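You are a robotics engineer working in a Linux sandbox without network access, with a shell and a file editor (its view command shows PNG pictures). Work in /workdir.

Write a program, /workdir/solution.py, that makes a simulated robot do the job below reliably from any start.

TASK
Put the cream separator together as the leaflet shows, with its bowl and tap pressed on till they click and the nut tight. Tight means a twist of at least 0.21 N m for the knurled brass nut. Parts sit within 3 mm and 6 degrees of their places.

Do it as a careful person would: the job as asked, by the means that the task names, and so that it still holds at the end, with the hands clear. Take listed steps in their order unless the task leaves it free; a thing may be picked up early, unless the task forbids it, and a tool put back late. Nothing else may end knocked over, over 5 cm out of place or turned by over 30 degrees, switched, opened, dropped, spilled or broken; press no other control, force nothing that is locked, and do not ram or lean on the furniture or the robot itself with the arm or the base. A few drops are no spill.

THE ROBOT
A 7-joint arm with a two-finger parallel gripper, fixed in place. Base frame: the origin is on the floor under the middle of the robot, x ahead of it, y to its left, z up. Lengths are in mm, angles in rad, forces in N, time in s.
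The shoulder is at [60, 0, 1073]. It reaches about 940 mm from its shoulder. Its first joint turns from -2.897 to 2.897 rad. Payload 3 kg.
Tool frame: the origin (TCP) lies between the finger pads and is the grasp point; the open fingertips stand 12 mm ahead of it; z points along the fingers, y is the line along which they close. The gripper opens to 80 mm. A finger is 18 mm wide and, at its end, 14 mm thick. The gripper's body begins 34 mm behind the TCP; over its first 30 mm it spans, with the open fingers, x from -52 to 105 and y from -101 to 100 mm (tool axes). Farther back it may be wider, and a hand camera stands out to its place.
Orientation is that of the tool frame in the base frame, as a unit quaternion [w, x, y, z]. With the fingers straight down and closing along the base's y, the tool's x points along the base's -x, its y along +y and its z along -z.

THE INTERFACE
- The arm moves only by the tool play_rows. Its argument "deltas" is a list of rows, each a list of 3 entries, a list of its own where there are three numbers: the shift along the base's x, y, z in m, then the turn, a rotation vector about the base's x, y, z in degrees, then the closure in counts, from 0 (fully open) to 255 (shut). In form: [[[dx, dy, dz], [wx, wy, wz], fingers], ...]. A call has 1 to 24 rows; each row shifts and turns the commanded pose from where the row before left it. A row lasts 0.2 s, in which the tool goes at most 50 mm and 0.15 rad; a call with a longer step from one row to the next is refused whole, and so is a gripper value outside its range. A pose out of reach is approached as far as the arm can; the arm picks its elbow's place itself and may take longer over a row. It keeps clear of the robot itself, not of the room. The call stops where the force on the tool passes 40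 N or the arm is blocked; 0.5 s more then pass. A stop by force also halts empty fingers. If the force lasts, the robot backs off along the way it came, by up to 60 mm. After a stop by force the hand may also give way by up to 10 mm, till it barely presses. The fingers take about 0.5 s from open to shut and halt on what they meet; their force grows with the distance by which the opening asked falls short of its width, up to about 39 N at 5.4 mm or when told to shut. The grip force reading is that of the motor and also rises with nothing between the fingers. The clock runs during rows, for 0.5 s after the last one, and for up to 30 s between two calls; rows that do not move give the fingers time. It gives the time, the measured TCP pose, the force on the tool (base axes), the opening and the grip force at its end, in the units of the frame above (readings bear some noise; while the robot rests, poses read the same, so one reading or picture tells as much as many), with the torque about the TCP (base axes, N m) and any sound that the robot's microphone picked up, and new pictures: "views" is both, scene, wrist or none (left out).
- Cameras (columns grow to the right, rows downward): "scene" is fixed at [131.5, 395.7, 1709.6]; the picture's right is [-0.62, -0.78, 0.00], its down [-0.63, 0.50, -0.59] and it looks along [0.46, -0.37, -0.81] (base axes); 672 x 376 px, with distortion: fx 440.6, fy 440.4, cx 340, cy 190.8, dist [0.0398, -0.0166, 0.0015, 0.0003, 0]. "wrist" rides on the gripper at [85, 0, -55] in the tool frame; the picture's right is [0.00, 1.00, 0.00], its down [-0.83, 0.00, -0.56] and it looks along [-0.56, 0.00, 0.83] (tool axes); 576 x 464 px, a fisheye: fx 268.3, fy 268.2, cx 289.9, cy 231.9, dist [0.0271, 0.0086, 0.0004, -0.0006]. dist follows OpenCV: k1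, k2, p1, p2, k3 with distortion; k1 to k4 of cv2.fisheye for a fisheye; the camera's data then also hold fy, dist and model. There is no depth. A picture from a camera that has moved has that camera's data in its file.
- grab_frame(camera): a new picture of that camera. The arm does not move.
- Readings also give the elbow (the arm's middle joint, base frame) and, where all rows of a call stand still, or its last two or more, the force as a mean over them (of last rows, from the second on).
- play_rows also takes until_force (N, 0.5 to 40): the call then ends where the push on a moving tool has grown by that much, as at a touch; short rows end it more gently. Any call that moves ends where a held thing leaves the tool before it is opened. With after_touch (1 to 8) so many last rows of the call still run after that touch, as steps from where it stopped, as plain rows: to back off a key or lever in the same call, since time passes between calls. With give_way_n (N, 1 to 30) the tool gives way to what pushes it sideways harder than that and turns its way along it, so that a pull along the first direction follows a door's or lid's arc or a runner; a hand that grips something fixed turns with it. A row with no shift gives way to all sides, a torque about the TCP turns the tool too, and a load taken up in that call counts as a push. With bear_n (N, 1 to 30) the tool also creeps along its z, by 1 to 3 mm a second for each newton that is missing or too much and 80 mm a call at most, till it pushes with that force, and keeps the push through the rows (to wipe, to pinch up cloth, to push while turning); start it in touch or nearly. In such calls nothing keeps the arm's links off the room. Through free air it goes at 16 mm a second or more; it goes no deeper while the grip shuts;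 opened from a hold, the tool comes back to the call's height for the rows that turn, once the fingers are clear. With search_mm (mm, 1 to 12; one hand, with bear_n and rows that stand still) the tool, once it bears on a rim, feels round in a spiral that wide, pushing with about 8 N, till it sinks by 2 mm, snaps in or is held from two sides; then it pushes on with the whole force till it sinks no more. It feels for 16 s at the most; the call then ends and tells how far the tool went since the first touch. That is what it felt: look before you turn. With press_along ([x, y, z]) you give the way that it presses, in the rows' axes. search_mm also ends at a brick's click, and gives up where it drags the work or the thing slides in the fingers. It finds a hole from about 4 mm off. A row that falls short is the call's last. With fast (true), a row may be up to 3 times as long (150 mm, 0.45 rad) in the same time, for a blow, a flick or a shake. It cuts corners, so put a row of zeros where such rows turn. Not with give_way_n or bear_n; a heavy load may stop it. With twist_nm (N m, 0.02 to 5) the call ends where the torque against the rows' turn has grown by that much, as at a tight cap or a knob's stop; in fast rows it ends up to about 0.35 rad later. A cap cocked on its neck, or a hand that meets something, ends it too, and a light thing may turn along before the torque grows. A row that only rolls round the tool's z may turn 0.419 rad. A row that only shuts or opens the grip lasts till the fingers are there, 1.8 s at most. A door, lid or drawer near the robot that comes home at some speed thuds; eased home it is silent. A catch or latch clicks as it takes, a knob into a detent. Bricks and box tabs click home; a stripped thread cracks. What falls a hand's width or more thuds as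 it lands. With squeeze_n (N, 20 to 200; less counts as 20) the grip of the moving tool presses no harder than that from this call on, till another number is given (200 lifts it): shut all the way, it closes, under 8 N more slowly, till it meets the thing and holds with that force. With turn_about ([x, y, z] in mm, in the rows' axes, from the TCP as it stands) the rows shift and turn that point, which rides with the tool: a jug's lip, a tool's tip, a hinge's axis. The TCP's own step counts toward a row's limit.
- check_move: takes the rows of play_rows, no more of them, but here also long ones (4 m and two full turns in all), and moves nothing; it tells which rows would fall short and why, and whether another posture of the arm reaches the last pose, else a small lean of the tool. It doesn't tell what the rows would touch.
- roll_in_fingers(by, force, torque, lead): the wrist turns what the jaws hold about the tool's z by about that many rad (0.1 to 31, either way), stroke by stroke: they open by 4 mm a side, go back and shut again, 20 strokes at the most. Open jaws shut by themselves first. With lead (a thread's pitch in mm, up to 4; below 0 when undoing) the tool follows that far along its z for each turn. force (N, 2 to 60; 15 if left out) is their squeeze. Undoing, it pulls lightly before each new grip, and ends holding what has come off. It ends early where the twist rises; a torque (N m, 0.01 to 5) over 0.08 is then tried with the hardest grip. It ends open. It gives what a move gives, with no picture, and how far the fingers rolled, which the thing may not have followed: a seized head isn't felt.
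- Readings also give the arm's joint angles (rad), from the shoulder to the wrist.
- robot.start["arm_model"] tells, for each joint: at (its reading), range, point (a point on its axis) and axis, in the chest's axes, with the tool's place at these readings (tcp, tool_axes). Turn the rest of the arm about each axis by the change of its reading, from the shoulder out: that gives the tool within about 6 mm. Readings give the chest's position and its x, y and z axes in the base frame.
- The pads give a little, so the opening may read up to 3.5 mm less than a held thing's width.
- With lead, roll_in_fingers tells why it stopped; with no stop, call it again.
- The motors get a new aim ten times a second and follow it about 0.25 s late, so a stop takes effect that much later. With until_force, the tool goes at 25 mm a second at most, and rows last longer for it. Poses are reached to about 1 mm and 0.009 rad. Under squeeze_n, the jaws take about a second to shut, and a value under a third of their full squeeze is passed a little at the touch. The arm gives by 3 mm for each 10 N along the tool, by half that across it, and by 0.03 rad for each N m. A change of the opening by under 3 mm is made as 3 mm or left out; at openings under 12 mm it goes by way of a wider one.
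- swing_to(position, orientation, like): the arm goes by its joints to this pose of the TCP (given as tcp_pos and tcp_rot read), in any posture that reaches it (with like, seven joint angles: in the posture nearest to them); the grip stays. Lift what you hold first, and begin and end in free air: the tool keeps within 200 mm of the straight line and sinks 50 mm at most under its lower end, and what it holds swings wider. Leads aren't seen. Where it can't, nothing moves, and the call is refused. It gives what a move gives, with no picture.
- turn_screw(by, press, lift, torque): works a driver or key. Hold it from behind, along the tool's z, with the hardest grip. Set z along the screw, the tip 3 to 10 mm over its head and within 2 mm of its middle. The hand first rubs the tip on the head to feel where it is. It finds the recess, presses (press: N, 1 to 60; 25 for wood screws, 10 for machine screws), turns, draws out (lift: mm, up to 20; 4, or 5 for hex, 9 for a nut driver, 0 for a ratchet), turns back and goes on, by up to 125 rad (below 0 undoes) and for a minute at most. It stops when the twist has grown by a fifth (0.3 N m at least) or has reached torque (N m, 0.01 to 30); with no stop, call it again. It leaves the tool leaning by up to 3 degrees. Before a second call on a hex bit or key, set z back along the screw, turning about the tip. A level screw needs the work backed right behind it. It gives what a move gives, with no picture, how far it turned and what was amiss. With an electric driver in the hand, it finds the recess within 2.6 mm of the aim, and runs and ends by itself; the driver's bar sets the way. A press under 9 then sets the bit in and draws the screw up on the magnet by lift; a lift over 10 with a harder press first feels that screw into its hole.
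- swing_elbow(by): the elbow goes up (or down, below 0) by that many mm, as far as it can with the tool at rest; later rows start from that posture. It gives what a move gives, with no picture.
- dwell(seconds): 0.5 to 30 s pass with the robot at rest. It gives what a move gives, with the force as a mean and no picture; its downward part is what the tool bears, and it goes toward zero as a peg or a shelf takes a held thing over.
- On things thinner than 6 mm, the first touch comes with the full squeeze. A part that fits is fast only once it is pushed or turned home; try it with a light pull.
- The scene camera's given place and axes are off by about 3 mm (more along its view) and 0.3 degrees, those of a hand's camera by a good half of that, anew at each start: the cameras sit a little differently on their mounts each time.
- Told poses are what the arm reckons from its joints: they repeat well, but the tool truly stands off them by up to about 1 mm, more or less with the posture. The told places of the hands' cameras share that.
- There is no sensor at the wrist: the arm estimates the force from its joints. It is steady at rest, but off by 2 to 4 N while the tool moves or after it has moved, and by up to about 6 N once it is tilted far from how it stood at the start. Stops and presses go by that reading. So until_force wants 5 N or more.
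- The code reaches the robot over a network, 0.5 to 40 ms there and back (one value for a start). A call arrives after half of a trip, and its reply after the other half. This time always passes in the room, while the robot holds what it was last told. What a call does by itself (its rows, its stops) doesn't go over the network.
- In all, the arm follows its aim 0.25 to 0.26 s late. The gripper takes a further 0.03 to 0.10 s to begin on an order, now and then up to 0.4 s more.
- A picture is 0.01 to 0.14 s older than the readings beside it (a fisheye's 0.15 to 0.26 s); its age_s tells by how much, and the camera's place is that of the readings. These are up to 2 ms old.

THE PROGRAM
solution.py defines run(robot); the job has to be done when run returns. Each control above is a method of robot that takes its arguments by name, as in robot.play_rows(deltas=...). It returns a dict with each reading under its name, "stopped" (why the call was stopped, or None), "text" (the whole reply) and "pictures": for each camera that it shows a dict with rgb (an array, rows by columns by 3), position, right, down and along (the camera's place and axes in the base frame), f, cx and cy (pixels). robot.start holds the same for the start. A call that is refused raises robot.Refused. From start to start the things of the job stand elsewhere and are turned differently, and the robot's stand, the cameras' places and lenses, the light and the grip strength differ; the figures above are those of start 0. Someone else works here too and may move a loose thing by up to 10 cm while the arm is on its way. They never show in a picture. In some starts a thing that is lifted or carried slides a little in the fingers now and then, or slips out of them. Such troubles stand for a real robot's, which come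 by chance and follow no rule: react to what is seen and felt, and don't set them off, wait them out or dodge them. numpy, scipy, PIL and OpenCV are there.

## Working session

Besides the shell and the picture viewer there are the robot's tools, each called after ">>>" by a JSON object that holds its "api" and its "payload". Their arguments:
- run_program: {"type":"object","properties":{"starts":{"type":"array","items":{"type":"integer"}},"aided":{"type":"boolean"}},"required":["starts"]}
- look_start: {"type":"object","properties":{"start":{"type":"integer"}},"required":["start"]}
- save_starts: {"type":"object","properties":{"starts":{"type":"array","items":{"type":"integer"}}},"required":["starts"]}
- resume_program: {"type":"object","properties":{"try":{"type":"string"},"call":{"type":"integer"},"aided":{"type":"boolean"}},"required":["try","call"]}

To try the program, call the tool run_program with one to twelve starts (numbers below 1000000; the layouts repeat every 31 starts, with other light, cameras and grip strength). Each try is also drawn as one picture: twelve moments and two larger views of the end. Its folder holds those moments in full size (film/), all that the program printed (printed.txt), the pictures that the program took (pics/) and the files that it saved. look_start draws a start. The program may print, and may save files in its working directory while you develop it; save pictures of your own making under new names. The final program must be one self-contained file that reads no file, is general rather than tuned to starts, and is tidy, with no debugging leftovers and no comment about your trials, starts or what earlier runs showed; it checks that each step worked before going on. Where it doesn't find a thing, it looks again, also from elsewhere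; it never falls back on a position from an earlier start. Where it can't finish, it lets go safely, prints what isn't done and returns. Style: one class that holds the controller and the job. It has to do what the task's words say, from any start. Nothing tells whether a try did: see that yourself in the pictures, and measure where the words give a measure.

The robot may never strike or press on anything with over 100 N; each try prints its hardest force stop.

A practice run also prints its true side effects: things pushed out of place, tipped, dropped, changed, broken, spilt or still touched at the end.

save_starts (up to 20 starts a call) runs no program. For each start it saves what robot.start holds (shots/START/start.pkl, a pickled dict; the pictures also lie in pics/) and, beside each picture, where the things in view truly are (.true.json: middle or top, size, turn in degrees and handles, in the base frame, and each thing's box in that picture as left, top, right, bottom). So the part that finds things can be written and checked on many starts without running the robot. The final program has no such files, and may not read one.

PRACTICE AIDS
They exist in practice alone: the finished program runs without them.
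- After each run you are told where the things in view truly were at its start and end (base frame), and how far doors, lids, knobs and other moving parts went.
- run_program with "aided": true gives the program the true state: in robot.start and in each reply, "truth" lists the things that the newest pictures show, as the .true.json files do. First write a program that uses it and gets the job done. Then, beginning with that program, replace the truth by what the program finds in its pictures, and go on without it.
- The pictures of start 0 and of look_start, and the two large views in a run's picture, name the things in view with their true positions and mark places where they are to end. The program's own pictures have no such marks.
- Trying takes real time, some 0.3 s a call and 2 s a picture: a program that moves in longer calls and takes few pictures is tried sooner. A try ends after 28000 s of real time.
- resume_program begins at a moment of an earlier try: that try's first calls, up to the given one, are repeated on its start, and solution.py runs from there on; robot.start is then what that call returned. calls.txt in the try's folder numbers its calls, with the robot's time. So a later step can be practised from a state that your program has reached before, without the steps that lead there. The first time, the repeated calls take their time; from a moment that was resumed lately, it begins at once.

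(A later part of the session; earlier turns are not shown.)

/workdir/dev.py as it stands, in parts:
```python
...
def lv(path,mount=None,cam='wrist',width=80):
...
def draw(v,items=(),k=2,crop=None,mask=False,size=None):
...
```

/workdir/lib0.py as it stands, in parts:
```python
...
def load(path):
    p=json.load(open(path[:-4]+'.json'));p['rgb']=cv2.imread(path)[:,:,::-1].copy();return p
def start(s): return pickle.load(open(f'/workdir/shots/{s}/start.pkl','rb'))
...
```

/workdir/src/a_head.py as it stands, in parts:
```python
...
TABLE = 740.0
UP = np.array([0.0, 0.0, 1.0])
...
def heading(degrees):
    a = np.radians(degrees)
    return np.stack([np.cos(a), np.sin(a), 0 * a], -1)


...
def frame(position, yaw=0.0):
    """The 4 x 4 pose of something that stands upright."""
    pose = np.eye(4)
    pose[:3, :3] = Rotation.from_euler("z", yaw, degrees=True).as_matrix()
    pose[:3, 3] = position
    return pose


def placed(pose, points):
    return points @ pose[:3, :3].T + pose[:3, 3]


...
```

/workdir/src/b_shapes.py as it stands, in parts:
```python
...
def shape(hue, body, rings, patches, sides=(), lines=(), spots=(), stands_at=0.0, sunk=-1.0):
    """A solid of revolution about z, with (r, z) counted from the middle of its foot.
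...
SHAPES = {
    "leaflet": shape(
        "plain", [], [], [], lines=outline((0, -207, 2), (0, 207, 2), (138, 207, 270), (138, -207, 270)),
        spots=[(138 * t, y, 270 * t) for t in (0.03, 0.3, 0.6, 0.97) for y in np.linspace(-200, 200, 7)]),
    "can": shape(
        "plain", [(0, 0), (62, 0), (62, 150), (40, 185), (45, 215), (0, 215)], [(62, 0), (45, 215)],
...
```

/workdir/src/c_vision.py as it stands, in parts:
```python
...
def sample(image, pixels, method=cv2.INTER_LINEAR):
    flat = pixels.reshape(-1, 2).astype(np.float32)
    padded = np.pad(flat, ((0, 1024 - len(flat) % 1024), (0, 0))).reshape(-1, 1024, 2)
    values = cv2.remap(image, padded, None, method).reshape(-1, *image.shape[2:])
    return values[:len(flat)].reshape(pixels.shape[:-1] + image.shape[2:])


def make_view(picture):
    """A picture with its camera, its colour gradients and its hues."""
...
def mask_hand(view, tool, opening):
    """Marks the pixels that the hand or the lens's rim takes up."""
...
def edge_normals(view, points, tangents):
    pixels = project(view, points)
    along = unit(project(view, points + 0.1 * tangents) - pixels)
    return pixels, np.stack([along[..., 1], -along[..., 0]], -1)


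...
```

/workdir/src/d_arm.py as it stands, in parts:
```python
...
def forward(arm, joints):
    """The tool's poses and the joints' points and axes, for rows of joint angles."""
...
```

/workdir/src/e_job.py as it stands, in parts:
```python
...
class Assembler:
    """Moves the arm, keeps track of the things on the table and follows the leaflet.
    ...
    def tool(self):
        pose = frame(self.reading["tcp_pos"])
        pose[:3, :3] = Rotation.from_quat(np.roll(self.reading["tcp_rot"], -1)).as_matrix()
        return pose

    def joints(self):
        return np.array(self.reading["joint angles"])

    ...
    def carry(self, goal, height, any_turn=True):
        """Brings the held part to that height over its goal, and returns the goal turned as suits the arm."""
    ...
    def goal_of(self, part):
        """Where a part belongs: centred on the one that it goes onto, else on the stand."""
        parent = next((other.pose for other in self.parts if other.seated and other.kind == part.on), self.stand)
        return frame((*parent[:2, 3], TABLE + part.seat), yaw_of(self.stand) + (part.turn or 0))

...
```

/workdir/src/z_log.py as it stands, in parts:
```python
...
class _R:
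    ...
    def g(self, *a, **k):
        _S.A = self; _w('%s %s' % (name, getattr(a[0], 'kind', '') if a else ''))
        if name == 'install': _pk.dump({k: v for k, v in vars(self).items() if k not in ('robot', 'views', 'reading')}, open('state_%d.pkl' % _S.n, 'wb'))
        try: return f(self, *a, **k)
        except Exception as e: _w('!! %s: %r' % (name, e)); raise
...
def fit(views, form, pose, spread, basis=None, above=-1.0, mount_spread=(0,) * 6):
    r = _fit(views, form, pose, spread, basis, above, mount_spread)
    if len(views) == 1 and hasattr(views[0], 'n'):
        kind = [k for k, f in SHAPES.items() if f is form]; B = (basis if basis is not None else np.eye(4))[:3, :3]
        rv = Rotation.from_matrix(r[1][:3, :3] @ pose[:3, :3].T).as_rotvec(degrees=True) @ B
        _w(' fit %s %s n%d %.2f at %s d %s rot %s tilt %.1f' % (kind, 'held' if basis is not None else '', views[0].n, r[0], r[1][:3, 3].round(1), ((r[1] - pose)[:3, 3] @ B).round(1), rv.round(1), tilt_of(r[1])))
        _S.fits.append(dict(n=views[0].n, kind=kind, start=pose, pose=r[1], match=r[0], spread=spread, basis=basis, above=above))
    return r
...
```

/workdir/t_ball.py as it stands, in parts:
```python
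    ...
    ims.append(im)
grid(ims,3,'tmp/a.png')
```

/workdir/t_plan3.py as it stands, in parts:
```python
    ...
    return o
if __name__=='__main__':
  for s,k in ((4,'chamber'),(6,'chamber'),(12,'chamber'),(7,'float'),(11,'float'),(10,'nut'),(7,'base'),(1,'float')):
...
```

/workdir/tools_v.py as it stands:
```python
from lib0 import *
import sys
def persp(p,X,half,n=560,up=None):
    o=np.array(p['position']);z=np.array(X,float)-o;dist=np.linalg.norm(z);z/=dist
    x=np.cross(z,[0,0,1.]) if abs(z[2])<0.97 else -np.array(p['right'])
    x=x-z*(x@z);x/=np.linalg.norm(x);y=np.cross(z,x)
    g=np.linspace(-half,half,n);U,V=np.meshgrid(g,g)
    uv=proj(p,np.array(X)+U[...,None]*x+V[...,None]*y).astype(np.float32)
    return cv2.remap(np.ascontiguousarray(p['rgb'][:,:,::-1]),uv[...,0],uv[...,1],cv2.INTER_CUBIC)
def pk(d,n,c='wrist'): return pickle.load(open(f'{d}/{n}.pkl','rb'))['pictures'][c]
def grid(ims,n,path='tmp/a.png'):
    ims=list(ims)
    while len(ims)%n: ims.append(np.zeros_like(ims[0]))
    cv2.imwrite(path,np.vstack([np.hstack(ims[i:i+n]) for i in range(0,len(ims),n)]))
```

View /workdir/runs/013_start0/film.png

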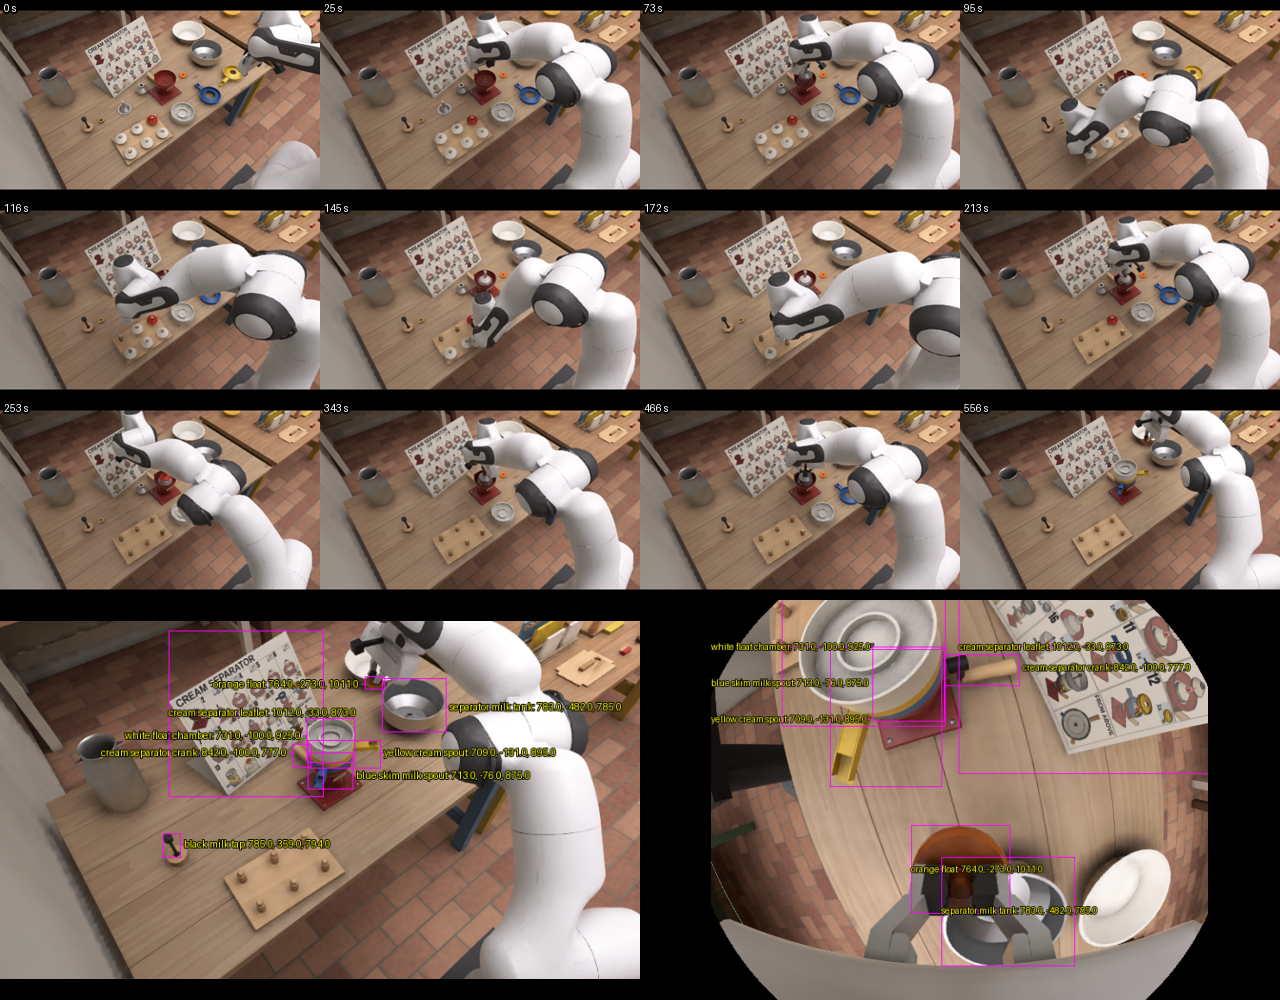

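```bash
cd /workdir; L=runs/013_start0/log.txt; for r in '^   (2[89]|3[0-8]) ' '^   (5[4-8]) ' '^   (11[0-3]) ' '^   (17[89]|180) ' '^   (209|21[0-6]) ' '^   (27[3-9]) '; do grep -E "$r" $L | cut -c1-420; echo; done
cat > vf.py <<'E'
from dev import *
import json
def load_run(run):
    F=pickle.load(open('runs/%s/fits.pkl'%run,'rb'));V={f['n']:f['view'] for f in F if 'view' in f};return V,[f for f in F if 'kind' in f]
def getview(run,V,n):
    p=lib0.load('runs/%s/pics/%03d_wrist.png'%(run,n));v=make_view(p);v.rgb=p['rgb'];vars(v).update(V[n]);mask_hand(v,v.tool,v.width);return v
if __name__=='__main__':
    ims=[];size=int(os.environ.get('SZ',400))
    for a in sys.argv[1:]:
        run,ns=a.split(':');V,F=load_run(run)
        for n in map(int,ns.split(',')):
            v=getview(run,V,n);fs=[f for f in F if f['n']==n and f['kind']]
            if not fs: im=cv2.resize(draw(v,k=1),(size,size))
            else:
                f=fs[-1];form=SHAPES[f['kind'][0]];c=placed(f['pose'],np.array([0,0,form.height/2]));h=max(form.radius,form.height/2)*float(os.environ.get('Z',1.5))*268/np.linalg.norm(c-v.position)
                im=draw(v,[] if 'RAW' in os.environ else [(SHAPES[g['kind'][0]],g['pose']) for g in fs],crop=(c,min(h,280)),size=size)
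            cv2.putText(im,'%s:%d'%(run[4:],n),(4,14),0,.5,(0,0,255),1);ims.append(im)
    grid(ims,int(os.environ.get('C',3)),'tmp/a.png')
E
python3 vf.py 013_start0:105,107,116,23,27,276
```

```text
   28 75.7 play_1 [729.6, -100.4, 927.7] F[0.5, -0.2, -1.7] Tz0.27 w15.6 g40 q[-0.13, 0.55, -0.01, 1.66, -0.01, 0.95, -0.39] 
   29 77.9 play_7 [730.0, -99.8, 905.8] F[-0.5, 0.5, 0.2] Tz0.00 w15.6 g39 q[-0.13, 0.58, -0.01, 1.67, -0.01, 0.91, -0.39] stopped in row 7: touch
   30 78.8 play_2 [730.0, -99.9, 905.6] F[-1.7, 0.7, 3.3] Tz0.01 w15.6 g39 q[-0.14, 0.58, -0.01, 1.67, -0.01, 0.9, -0.39] 
   31 79.7 play_2 [729.6, -100.2, 905.0] F[-3.3, 0.5, 5.4] Tz-0.04 w15.6 g39 q[-0.14, 0.58, -0.01, 1.67, -0.01, 0.9, -0.4] 
   32 80.6 play_2 [729.7, -100.2, 904.9] F[-4.5, 0.7, 9.5] Tz-0.05 w15.6 g39 q[-0.14, 0.58, -0.01, 1.67, -0.01, 0.9, -0.4] 
   33 81.5 play_2 [729.7, -100.3, 904.8] F[-7.1, 1.1, 14.8] Tz-0.05 w15.6 g39 q[-0.14, 0.58, -0.01, 1.67, -0.01, 0.9, -0.39] 
   34 82.4 play_2 [729.9, -100.4, 904.6] F[-7.7, 1.1, 18.1] Tz-0.05 w15.6 g39 q[-0.14, 0.59, -0.01, 1.67, -0.01, 0.9, -0.39] 
   35 83.3 play_2 [729.1, -100.5, 903.7] F[-10.4, 0.8, 20.9] Tz-0.03 w15.6 g39 q[-0.14, 0.58, -0.01, 1.68, -0.01, 0.89, -0.4] heard: snap
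   36 84.0 play_1 [729.1, -100.5, 903.7] F[-1.3, -0.7, -0.2] Tz-0.05 w15.6 g39 q[-0.14, 0.58, -0.01, 1.68, -0.01, 0.89, -0.4] 
   37 84.9 play_1 [729.9, -99.2, 903.7] F[0.6, -0.2, -2.8] Tz0.19 w39.6 g0 q[-0.14, 0.59, -0.01, 1.67, -0.01, 0.91, -0.39] 
   38 86.2 play_4 [729.8, -99.8, 964.3] F[0.5, 1.3, -0.7] Tz0.04 w39.6 g0 q[-0.14, 0.51, -0.01, 1.63, -0.01, 1.03, -0.4] 

   54 107.0 play_1 [728.0, -101.8, 933.4] F[1.3, 0.7, -1.0] Tz0.00 w55.6 g18 q[-0.14, 0.53, -0.0, 1.67, -0.0, 0.94, -0.4] 
   55 109.6 play_12 [729.0, -101.2, 904.5] F[0.0, -0.2, 0.5] Tz0.11 w55.6 g19 q[-0.14, 0.57, -0.0, 1.69, -0.0, 0.88, -0.4] stopped in row 10: touch
   56 111.1 play_5 [727.8, -101.0, 887.3] F[3.9, 1.7, 1.1] Tz-0.01 w55.6 g19 q[-0.14, 0.6, -0.01, 1.68, -0.01, 0.87, -0.4] 
   57 112.0 play_1 [727.2, -101.8, 887.4] F[0.2, -0.8, 1.4] Tz0.16 w73.6 g0 q[-0.14, 0.6, -0.01, 1.69, -0.01, 0.87, -0.4] 
   58 113.3 play_4 [726.6, -101.5, 949.1] F[3.3, -1.0, -0.8] Tz0.01 w73.6 g0 q[-0.14, 0.51, -0.01, 1.66, -0.01, 0.98, -0.4] 

   110 179.0 play_1 [731.8, -100.7, 931.5] F[0.2, 0.1, -1.3] Tz0.14 w55.8 g17 q[-0.15, 0.53, 0.0, 1.68, 0.01, 0.91, -0.41] 
   111 181.3 play_12 [731.8, -100.8, 905.0] F[-0.6, 1.5, 1.5] Tz0.00 w55.6 g18 q[-0.15, 0.57, 0.0, 1.7, 0.01, 0.86, -0.41] stopped in row 9: touch
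   112 182.3 play_5 [731.7, -101.0, 905.0] F[-1.0, -1.2, -0.6] Tz0.05 w55.6 g18 q[-0.15, 0.57, 0.0, 1.7, 0.01, 0.86, -0.41] stopped in row 3: touch
   113 183.9 play_4 [732.4, -100.1, 931.3] F[1.9, 0.3, -3.6] Tz-0.01 w55.6 g17 q[-0.16, 0.54, 0.01, 1.68, 0.01, 0.92, -0.42] 

   178 268.9 play_1 [729.6, -100.8, 986.4] F[0.1, 1.4, -0.7] Tz0.20 w30.4 g39 q[-0.14, 0.47, -0.01, 1.64, 0.01, 1.03, -0.42] 
   179 273.7 play_20 [729.9, -100.6, 908.8] F[1.4, 0.3, 0.3] Tz0.14 w30.4 g39 q[-0.14, 0.57, -0.01, 1.69, 0.01, 0.88, -0.42] stopped in row 20: touch
   180 274.6 play_1 [729.9, -100.7, 908.8] F[1.3, 0.2, 0.4] Tz0.13 w49.6 g0 q[-0.14, 0.57, -0.01, 1.69, 0.01, 0.88, -0.42] 

   209 312.0 play_1 [730.4, -100.3, 940.7] F[0.6, -0.2, -2.2] Tz0.12 w26.0 g39 q[-0.16, 0.53, 0.01, 1.66, 0.0, 0.96, -2.07] 
   210 313.5 play_4 [730.2, -100.7, 929.9] F[-2.7, 0.3, -1.2] Tz0.15 w25.2 g36 q[-0.16, 0.54, 0.01, 1.67, 0.0, 0.94, -2.07] stopped in row 4: touch
   211 343.1 roll_ [730.1, -100.5, 927.6] F[0.3, -0.9, -0.4] Tz0.14 w39.6 g0 q[0.24, 0.59, -0.46, 1.67, 0.32, 0.95, 1.46] fingers rolled: 10.001; strokes: 4
   212 389.5 roll_ [729.9, -100.7, 925.5] F[-0.8, 0.4, 0.3] Tz0.10 w39.6 g0 q[-0.21, 0.55, 0.07, 1.67, -0.03, 0.93, -0.89] fingers rolled: 10.001; strokes: 5
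   213 428.6 roll_ [730.5, -100.4, 923.4] F[0.9, -0.6, -0.4] Tz0.07 w39.6 g0 q[-0.15, 0.56, 0.0, 1.67, 0.02, 0.93, -0.35] fingers rolled: 10.001; strokes: 5
   214 465.9 roll_ [730.4, -100.5, 921.9] F[1.2, -0.3, -0.7] Tz0.01 w39.6 g0 q[-0.04, 0.56, -0.14, 1.67, 0.12, 0.93, 0.49] fingers rolled: 8.011; strokes: 5; stopped: the twist at the wrist rose to the torque asked for
   215 466.8 play_1 [730.4, -100.5, 921.9] F[1.4, -0.2, -0.7] Tz0.01 w45.6 g0 q[-0.04, 0.56, -0.14, 1.67, 0.12, 0.93, 0.49] 
   216 467.9 play_3 [730.0, -100.7, 967.2] F[1.1, -2.0, -3.8] Tz0.01 w45.6 g0 q[-0.03, 0.5, -0.14, 1.64, 0.11, 1.02, 0.5] 

   273 551.6 play_10 [763.9, -274.7, 766.2] F[0.3, -2.1, -4.1] Tz0.22 w32.0 g0 q[-0.45, 1.16, -0.01, 1.02, 0.48, 1.09, 1.13] 
   274 552.5 play_1 [763.8, -274.6, 765.9] F[0.4, -1.6, -4.3] Tz0.22 w10.6 g39 q[-0.45, 1.16, -0.01, 1.02, 0.48, 1.09, 1.13] 
   275 553.6 play_3 [764.0, -274.2, 811.9] F[1.4, -0.4, -2.4] Tz0.18 w10.6 g39 q[-0.45, 1.07, -0.02, 1.08, 0.47, 1.13, 1.14] 
   276 554.3 play_1 [764.2, -274.3, 811.9] F[1.9, -0.1, -2.5] Tz0.24 w10.6 g39 q[-0.45, 1.07, -0.02, 1.08, 0.47, 1.13, 1.14] 
   277 556.1 play_5 [763.8, -273.7, 1025.7] F[1.7, -1.0, -2.7] Tz0.22 w10.6 g39 q[-0.45, 0.83, -0.04, 0.95, 0.44, 1.47, 1.28] 
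Traceback (most recent call last):
  File "/workdir/vf.py", line 12, in <module>
    v=getview(run,V,n);fs=[f for f in F if f['n']==n and f['kind']]
  File "/workdir/vf.py", line 6, in getview
    p=lib0.load('runs/%s/pics/%03d_wrist.png'%(run,n));v=make_view(p);v.rgb=p['rgb'];vars(v).update(V[n]);mask_hand(v,v.tool,v.width);return v
  File "/workdir/lib0.py", line 30, in load
    p=json.load(open(path[:-4]+'.json'));p['rgb']=cv2.imread(path)[:,:,::-1].copy();return p
                ~~~~^^^^^^^^^^^^^^^^^^^
FileNotFoundError: [Errno 2] No such file or directory: 'runs/013_start0/pics/105_wrist.json'
```

View /workdir/tmp/a.png

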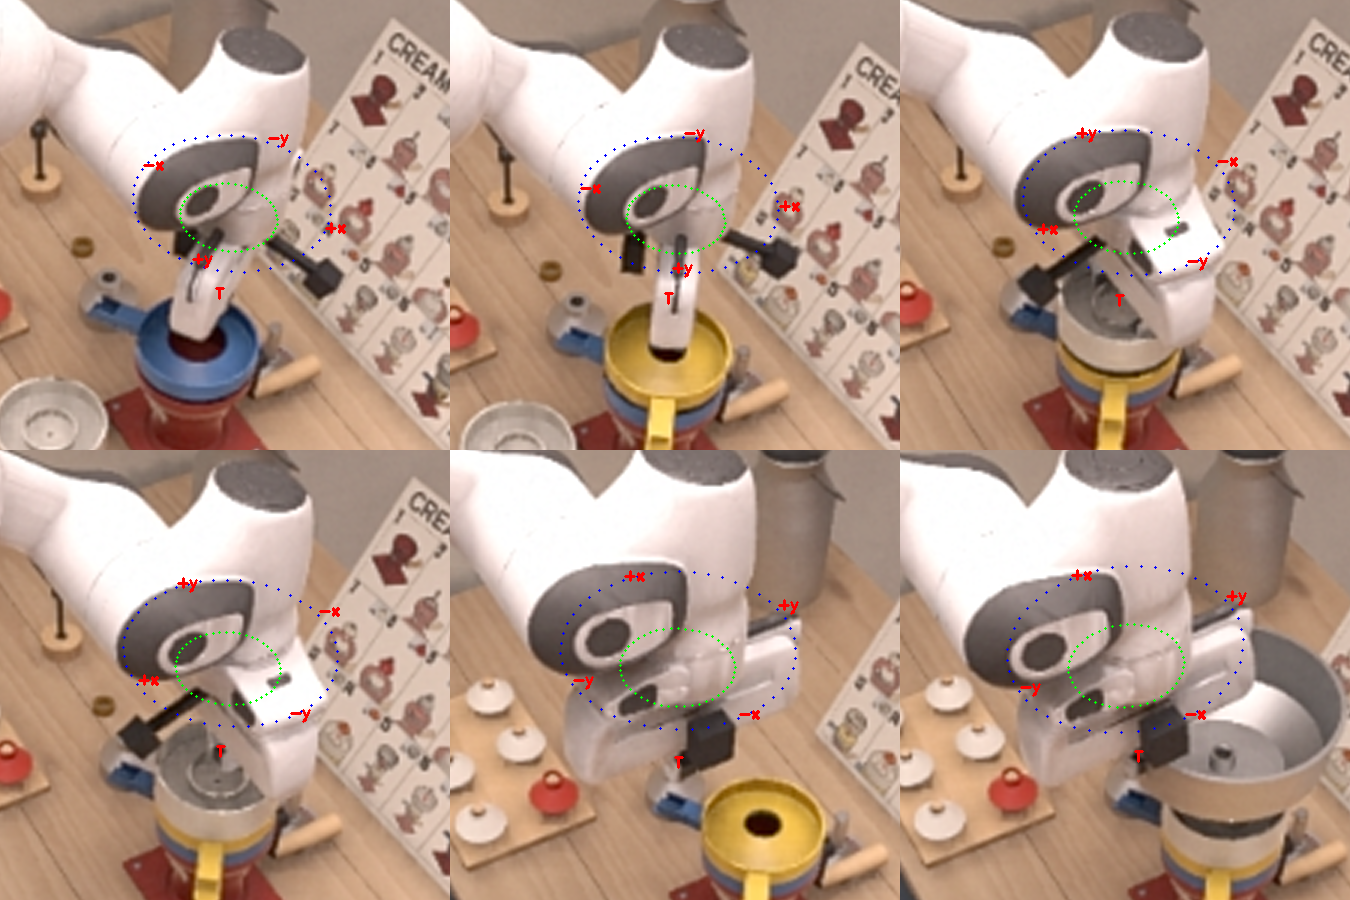

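```bash
cd /workdir; ls runs/013_start0/pics | tr '\n' ' '; ls -la runs/013_start0 | head -30
```

```text
000_scene.json 000_scene.png 000_wrist.json 000_wrist.png 002_wrist.json 002_wrist.png 005_wrist.json 005_wrist.png 007_wrist.json 007_wrist.png 011_wrist.json 011_wrist.png 013_wrist.json 013_wrist.png 016_wrist.json 016_wrist.png 019_wrist.json 019_wrist.png 024_wrist.json 024_wrist.png 029_wrist.json 029_wrist.png 034_wrist.json 034_wrist.png 048_wrist.json 048_wrist.png 053_wrist.json 053_wrist.png 058_wrist.json 058_wrist.png 063_wrist.json 063_wrist.png 065_wrist.json 065_wrist.png 072_wrist.json 072_wrist.png 077_wrist.json 077_wrist.png 082_wrist.json 082_wrist.png 086_wrist.json 086_wrist.png 092_wrist.json 092_wrist.png 097_wrist.json 097_wrist.png 102_wrist.json 102_wrist.png 106_wrist.json 106_wrist.png 112_wrist.json 112_wrist.png 117_wrist.json 117_wrist.png 121_wrist.json 121_wrist.png 126_wrist.json 126_wrist.png 128_wrist.json 128_wrist.png 130_wrist.json 130_wrist.png 136_wrist.json 136_wrist.png 138_wrist.json 138_wrist.png 145_wrist.json 145_wrist.png 149_wrist.json 149_wrist.png 154_wrist.json 154_wrist.png 158_wrist.json 158_wrist.png 160_wrist.json 160_wrist.png 167_wrist.json 167_wrist.png 172_wrist.json 172_wrist.png 176_wrist.json 176_wrist.png 180_wrist.json 180_wrist.png 183_wrist.json 183_wrist.png 185_wrist.json 185_wrist.png 191_wrist.json 191_wrist.png 196_wrist.json 196_wrist.png 200_wrist.json 200_wrist.png 206_wrist.json 206_wrist.png 211_wrist.json 211_wrist.png 215_wrist.json 215_wrist.png 220_wrist.json 220_wrist.png 231_wrist.json 231_wrist.png 235_wrist.json 235_wrist.png 239_wrist.json 239_wrist.png 252_wrist.json 252_wrist.png 256_wrist.json 256_wrist.png 260_wrist.json 260_wrist.png 264_wrist.json 264_wrist.png 270_wrist.json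 270_wrist.png 274_wrist.json 274_wrist.png 278_wrist.json 278_wrist.png 282_wrist.json 282_wrist.png 288_wrist.json 288_wrist.png 292_wrist.json 292_wrist.png 296_wrist.json 296_wrist.png 300_wrist.json 300_wrist.png 305_wrist.json 305_wrist.png 310_wrist.json 310_wrist.png 314_wrist.json 314_wrist.png total 30704
drwxr-xr-x  4 agent agent    4096 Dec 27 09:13 .
drwxr-xr-x 25 agent agent    4096 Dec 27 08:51 ..
-rw-r--r--  1 agent agent    5923 Jan  1  1970 calls.txt
drwxr-xr-x  2 agent agent    4096 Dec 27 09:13 film
-rw-r--r--  1 agent agent 1690556 Jan  1  1970 film.png
-rw-r--r--  1 agent agent   59312 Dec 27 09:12 fits.pkl
-rw-r--r--  1 agent agent   43293 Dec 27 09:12 log.txt
drwxr-xr-x  2 agent agent    4096 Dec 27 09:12 pics
-rw-r--r--  1 agent agent      79 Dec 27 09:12 printed.txt
-rw-r--r--  1 agent agent   57367 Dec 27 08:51 solution.py
-rw-r--r--  1 agent agent 2271794 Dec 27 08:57 state_122.pkl
-rw-r--r--  1 agent agent 2271794 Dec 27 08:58 state_142.pkl
-rw-r--r--  1 agent agent 2271635 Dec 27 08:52 state_15.pkl
-rw-r--r--  1 agent agent 2271794 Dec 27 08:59 state_164.pkl
-rw-r--r--  1 agent agent 2271794 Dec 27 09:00 state_182.pkl
-rw-r--r--  1 agent agent 2271794 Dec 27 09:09 state_217.pkl
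-rw-r--r--  1 agent agent 2271794 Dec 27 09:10 state_234.pkl
-rw-r--r--  1 agent agent 2271794 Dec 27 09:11 state_251.pkl
-rw-r--r--  1 agent agent 2271794 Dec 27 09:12 state_268.pkl
-rw-r--r--  1 agent agent 2271794 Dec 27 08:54 state_39.pkl
-rw-r--r--  1 agent agent 2271794 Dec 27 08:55 state_59.pkl
-rw-r--r--  1 agent agent 2271794 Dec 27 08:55 state_76.pkl
-rw-r--r--  1 agent agent 2271794 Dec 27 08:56 state_93.pkl
```

```bash
cd /workdir; python3 - <<'E'
s=open('vf.py').read()
s=s.replace("lib0.load('runs/%s/pics/%03d_wrist.png'%(run,n))","lib0.load(sorted(glob.glob('runs/%s/pics/*_wrist.png'%run),key=lambda f:int(f.split('/')[-1].split('_')[0]))[sorted(V).index(n)-len(V)])")
open('vf.py','w').write(s)
E
python3 vf.py 013_start0:105,107,116,23,27,276
```

```text
(no output)
```

View /workdir/tmp/a.png

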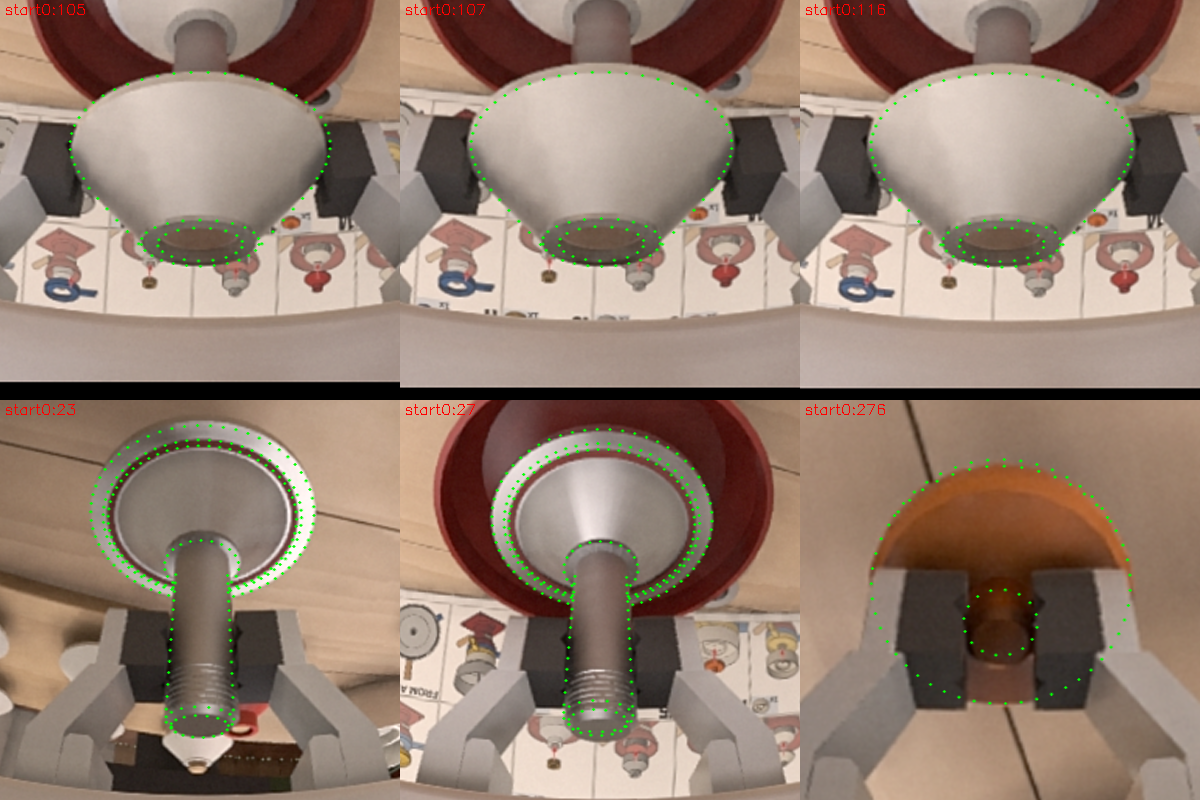

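```bash
cd /workdir; cat > t_map.py <<'E'
from vf import *
def samples(runs,kind):
    out=[]
    for run in runs:
        V,F=load_run(run)
        for f in F:
            if f['kind']!=[kind]: continue
            if f['basis'] is None: out.append((run,V,f['n'],f['pose'],'free'));first=True
            elif first: out.append((run,V,f['n'],f['start'],'held'));first=False
    return out
if __name__=='__main__':
  ims=[];runs=[r for r in sys.argv[1:] if r[0].isdigit()]
  for kind in [k.replace('_',' ') for k in sys.argv[1:] if not k[0].isdigit()]:
    F=SHAPES[kind];st=max(F.radius,F.height)/130;rs=np.arange(2,F.radius+4,st);zs=np.arange(-4,F.height+4,st);M={'free':0,'held':0};N={'free':0,'held':0}
    for run,V,n,P,t in samples(runs,kind):
        v=getview(run,V,n);eye=placed(np.linalg.inv(P),v.position);b=np.degrees(np.arctan2(eye[1],eye[0]))
        if t=='held': P=fit([v],F,P,(0,1,0,0,0,0),frame(v.tool[:3,3],np.degrees(np.arctan2(-v.tool[0,1],v.tool[1,1]))))[1]
        a=b+np.linspace(-100,100,31);pts=rs[None,:,None,None]*heading(a)+zs[:,None,None,None]*UP;tan=np.broadcast_to(heading(a+90)@P[:3,:3].T,pts.shape)
        px,nr=edge_normals(v,placed(P,pts),tan);g=np.linalg.norm(sample(v.gx,px)*nr[...,:1]+sample(v.gy,px)*nr[...,1:],axis=-1);sh=sample(v.clear,px)>.99
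        M[t]=M[t]+(np.minimum(g,.12)*sh).sum(-1)/np.maximum(sh.sum(-1),12);N[t]+=1
    im=np.dstack([M['held']/N['held'],M['free']/N['free'],M['held']/N['held']]);im=np.clip(im/im.max((0,1))*255,0,255).astype(np.uint8)[::-1];k=3
    im=cv2.resize(im,None,fx=k,fy=k);f=lambda r,z:(int(((r-rs[0])/st+.5)*k),int((len(zs)-.5-(z-zs[0])/st)*k))
    for r,z in F.rings: cv2.drawMarker(im,f(r,z),(0,0,255),0,7)
    for r in range(10,int(F.radius)+4,10): cv2.putText(im,str(r),(f(r,0)[0],10),0,.35,(0,255,255));cv2.line(im,(f(r,0)[0],0),(f(r,0)[0],14),(0,255,255))
    for z in range(0,int(F.height)+4,10): cv2.putText(im,str(z),(0,f(0,z)[1]),0,.35,(0,255,255));cv2.line(im,(0,f(0,z)[1]),(14,f(0,z)[1]),(0,255,255))
    c=np.zeros((540,470,3),np.uint8);c[:im.shape[0],:im.shape[1]]=im[:540,:470];ims.append(c)
  grid(ims,3,'tmp/a.png')
E
python3 t_map.py 013_start0 white_disc red_disc base float nut hood
cat > t_sw.py <<'E'
from vf import *
from types import SimpleNamespace as NS
A=Assembler(NS(start=lib0.start(0)));vars(A).update(pickle.load(open('runs/013_start0/state_268.pkl','rb')));V,F=load_run('013_start0')
p=A.parts[12];A.held=p;A.hold=np.linalg.inv(V[276]['tool'])@F[-1]['pose'];A.reading={'joint angles':[-0.45, 1.07, -0.02, 1.08, 0.47, 1.13, 1.14]}
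A.move=lambda pose,*a,**k:(print('move',pose[:3,3]),A.reading.update({'joint angles':[-0.45, 0.83, -0.04, 0.95, 0.44, 1.47, 1.28]}),True)[2]
A.swing=lambda q,pose=None:(print('swing',q.round(2),forward(A.arm,np.linspace(A.joints(),q,5))[0][:,:3,3].round(),pose),True)[1]
g=A.goal_of(p);A.carry(g,968-g[2,3])
E
python3 t_sw.py
```

```text
move [ 760.73124929 -276.45331048 1025.71756358]
swing [-0.05  0.8   0.    0.96 -0.31  1.79 -0.66] [[ 765. -271. 1027.]
 [ 759. -217. 1016.]
 [ 750. -172. 1011.]
 [ 741. -133. 1014.]
 [ 733.  -99. 1026.]] None
move [733.39380913 -99.17397613 995.71756358]
```

View /workdir/tmp/a.png

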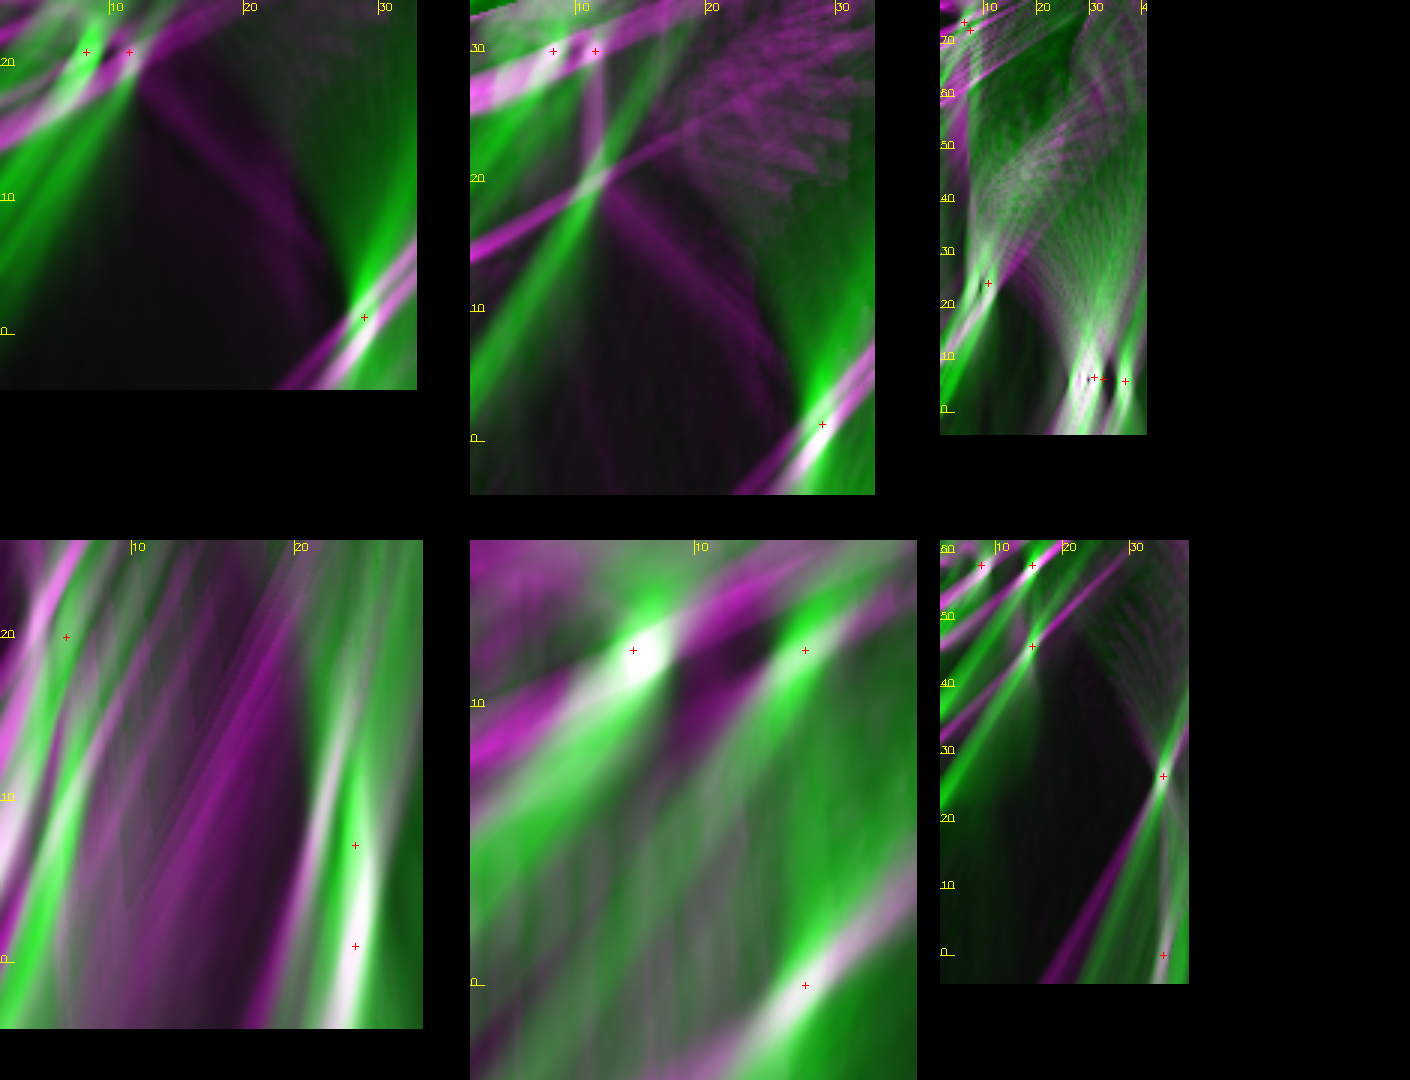

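```bash
cd /workdir; cat t_ring.py | head -30; python3 - <<'E'
from vf import *
m=np.load('tmp/m8.npy');ims=[]
for n in (0,2,3,5):
    v=lv('runs/006_start8/float_%d.pkl'%n,m);ims.append(draw(v,crop=((694.5,402.8,750),48),size=350))
V,F=load_run('013_start0')
for n,h in ((272,70),(19,120),(23,120),(27,120)):
    f=[f for f in F if f['n']==n][0];v=getview('013_start0',V,n);ims.append(draw(v,crop=(f['pose'][:3,3]+(0,0,20),h),size=350))
grid(ims,4,'tmp/a.png')
E
```

```text
from dev import *
m=np.load('tmp/m8.npy');w=np.array([.19,.2,4.9])
def strength(V,F,P,r,z):
    tot=[]
    for v in V:
        pts=circle(r,z,48);tan=np.cross(UP,pts)/r;k=VIS[id(v)]
        u,n=edge_normals(v,placed(P,pts[k]),tan[k]@P[:3,:3].T);gx,gy=(sample(g,u,cv2.INTER_CUBIC) for g in (v.gx,v.gy))
        tot.append(np.sqrt(np.linalg.norm(gx*n[:,:1]+gy*n[:,1:],axis=1))*(sample(v.clear,u)>.99))
    return np.concatenate(tot).mean()
for k,n,xy in (('stand','005_start8/sep',(481.7,410.1)),('base','005_start8/base',(549.3,523.8)),('tap','005_start8/tap',(210.4,731.3)),('hood','005_start8/hood',(352.1,555.8)),('nut','005_start8/nut',(294,642.9)),('white disc','005_start8/disc',(157.5,433.4)),('float','006_start8/float',(695.2,403.1)),('tank','006_start8/tank',(751.5,167.7)),('yellow spout','006_start8/yellow',(636.5,-7.1)),('blue spout','006_start8/blue',(545.8,256.5)),('chamber','005_start8/cham',(346.8,350.8)),('red disc','006_start8/red',(222.4,498.7))):
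    V=[lv(f,m) for f in sorted(glob.glob('runs/%s_*.pkl'%n))];F=SHAPES[k]
    P=frame((*xy,TABLE+F.stands_at),{'yellow spout':129,'blue spout':28,'stand':45}.get(k,0));r,P,_=fit(V,F,P,(2,2,0,0,0,len(F.lines)));out=''
    for r,z in F.rings:
        VIS={id(v):in_sight(F,circle(r,z,48),placed(np.linalg.inv(P),v.position)) for v in V}
        if sum(x.sum() for x in VIS.values())==0: out+=' (%g,%g)hidden'%(r,z);continue
        b=max((strength(V,F,P,r+a,z+c),a,c) for a in np.arange(-1.2,1.21,.2) for c in np.arange(-2.1,2.11,.3))
        out+=' (%g%+.1f,%g%+.1f|%.2f %d%%)'%(r,b[1],z,b[2],b[0],100*np.mean(list(VIS.values())))
    print(k,out)
```

View /workdir/tmp/a.png

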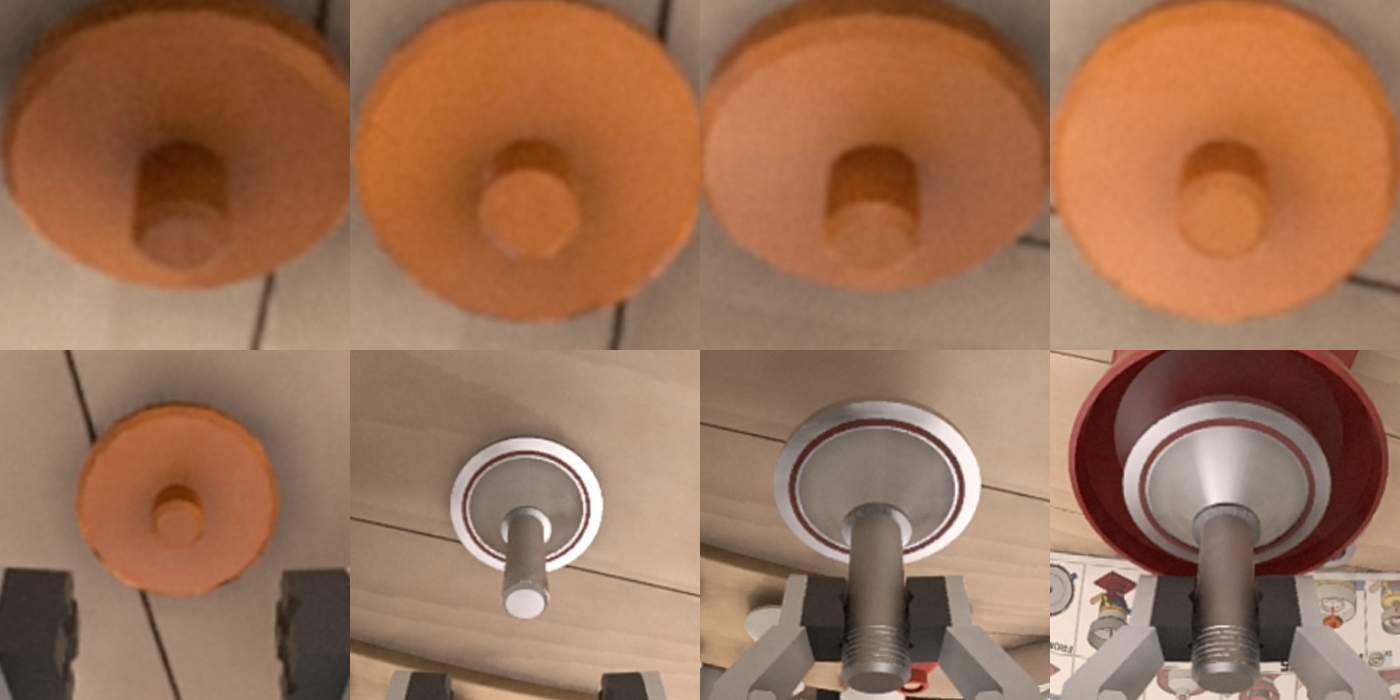

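```bash
cd /workdir; cat > t_map2.py <<'E'
from dev import *
from scipy.ndimage import maximum_filter
m=np.load('tmp/m8.npy');ims=[]
for kind,n,xy,extra in (('base','005_start8/base',(549.3,523.8),[]),('float','006_start8/float',(695.2,403.1),[]),('tap','005_start8/tap',(210.4,731.3),[])):
    V=[lv(f,m) for f in sorted(glob.glob('runs/%s_*.pkl'%n))];F=SHAPES[kind];_,P,_=fit(V,F,frame((*xy,TABLE)),(2,2,0,0,0,0));print(kind,P[:2,3].round(1),len(V))
    st=.25;rs=np.arange(2,F.radius+3,st);zs=np.arange(-3,F.height+3,st);M=0;N=0
    for v in V:
        eye=placed(np.linalg.inv(P),v.position);b=np.degrees(np.arctan2(eye[1],eye[0]));a=b+np.linspace(-125,125,31)
        pts=rs[None,:,None,None]*heading(a)+zs[:,None,None,None]*UP;tan=np.broadcast_to(heading(a+90),pts.shape)
        px,nr=edge_normals(v,placed(P,pts),tan);g=np.linalg.norm(sample(v.gx,px)*nr[...,:1]+sample(v.gy,px)*nr[...,1:],axis=-1);sh=sample(v.clear,px)>.99
        M=M+(np.sqrt(g)*sh).sum(-1);N=N+sh.sum(-1)
    M=M/np.maximum(N,30);pk=np.argwhere((M==maximum_filter(M,5)));pk=sorted(pk,key=lambda p:-M[tuple(p)])[:12]
    print([(float(rs[j]),float(zs[i]),round(float(M[i,j]),2)) for i,j in pk])
E
python3 t_map2.py
```

```text
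base [549.3 523.8] 3
[(7.75, 23.75, 0.44), (11.0, 24.5, 0.37), (31.0, 6.75, 0.36), (7.25, 18.75, 0.35), (27.75, 16.0, 0.34), (27.5, 16.75, 0.34), (6.5, 15.25, 0.34), (6.0, 13.75, 0.34), (9.75, 17.75, 0.34), (10.25, 18.75, 0.33), (28.75, 6.75, 0.33), (29.5, 11.25, 0.33)]
float [695.3 403.1] 6
[(6.0, 9.5, 0.42), (23.75, 7.25, 0.4), (6.0, 19.75, 0.34), (24.5, 3.25, 0.34), (22.25, 10.25, 0.29), (2.25, 4.75, 0.28), (2.0, 15.25, 0.27), (4.25, 21.25, 0.24), (2.5, 11.25, 0.23), (2.0, 10.25, 0.23), (7.25, 24.0, 0.21), (8.75, 23.0, 0.2)]
tap [210.3 731.1] 6
[(8.0, 21.5, 0.68), (10.75, 89.75, 0.52), (4.0, 51.5, 0.48), (4.0, 54.75, 0.48), (4.0, 54.0, 0.47), (4.0, 55.75, 0.47), (4.0, 40.5, 0.47), (10.75, 104.5, 0.47), (4.0, 44.0, 0.47), (4.0, 47.5, 0.47), (4.0, 59.5, 0.46), (4.0, 72.25, 0.46)]
```

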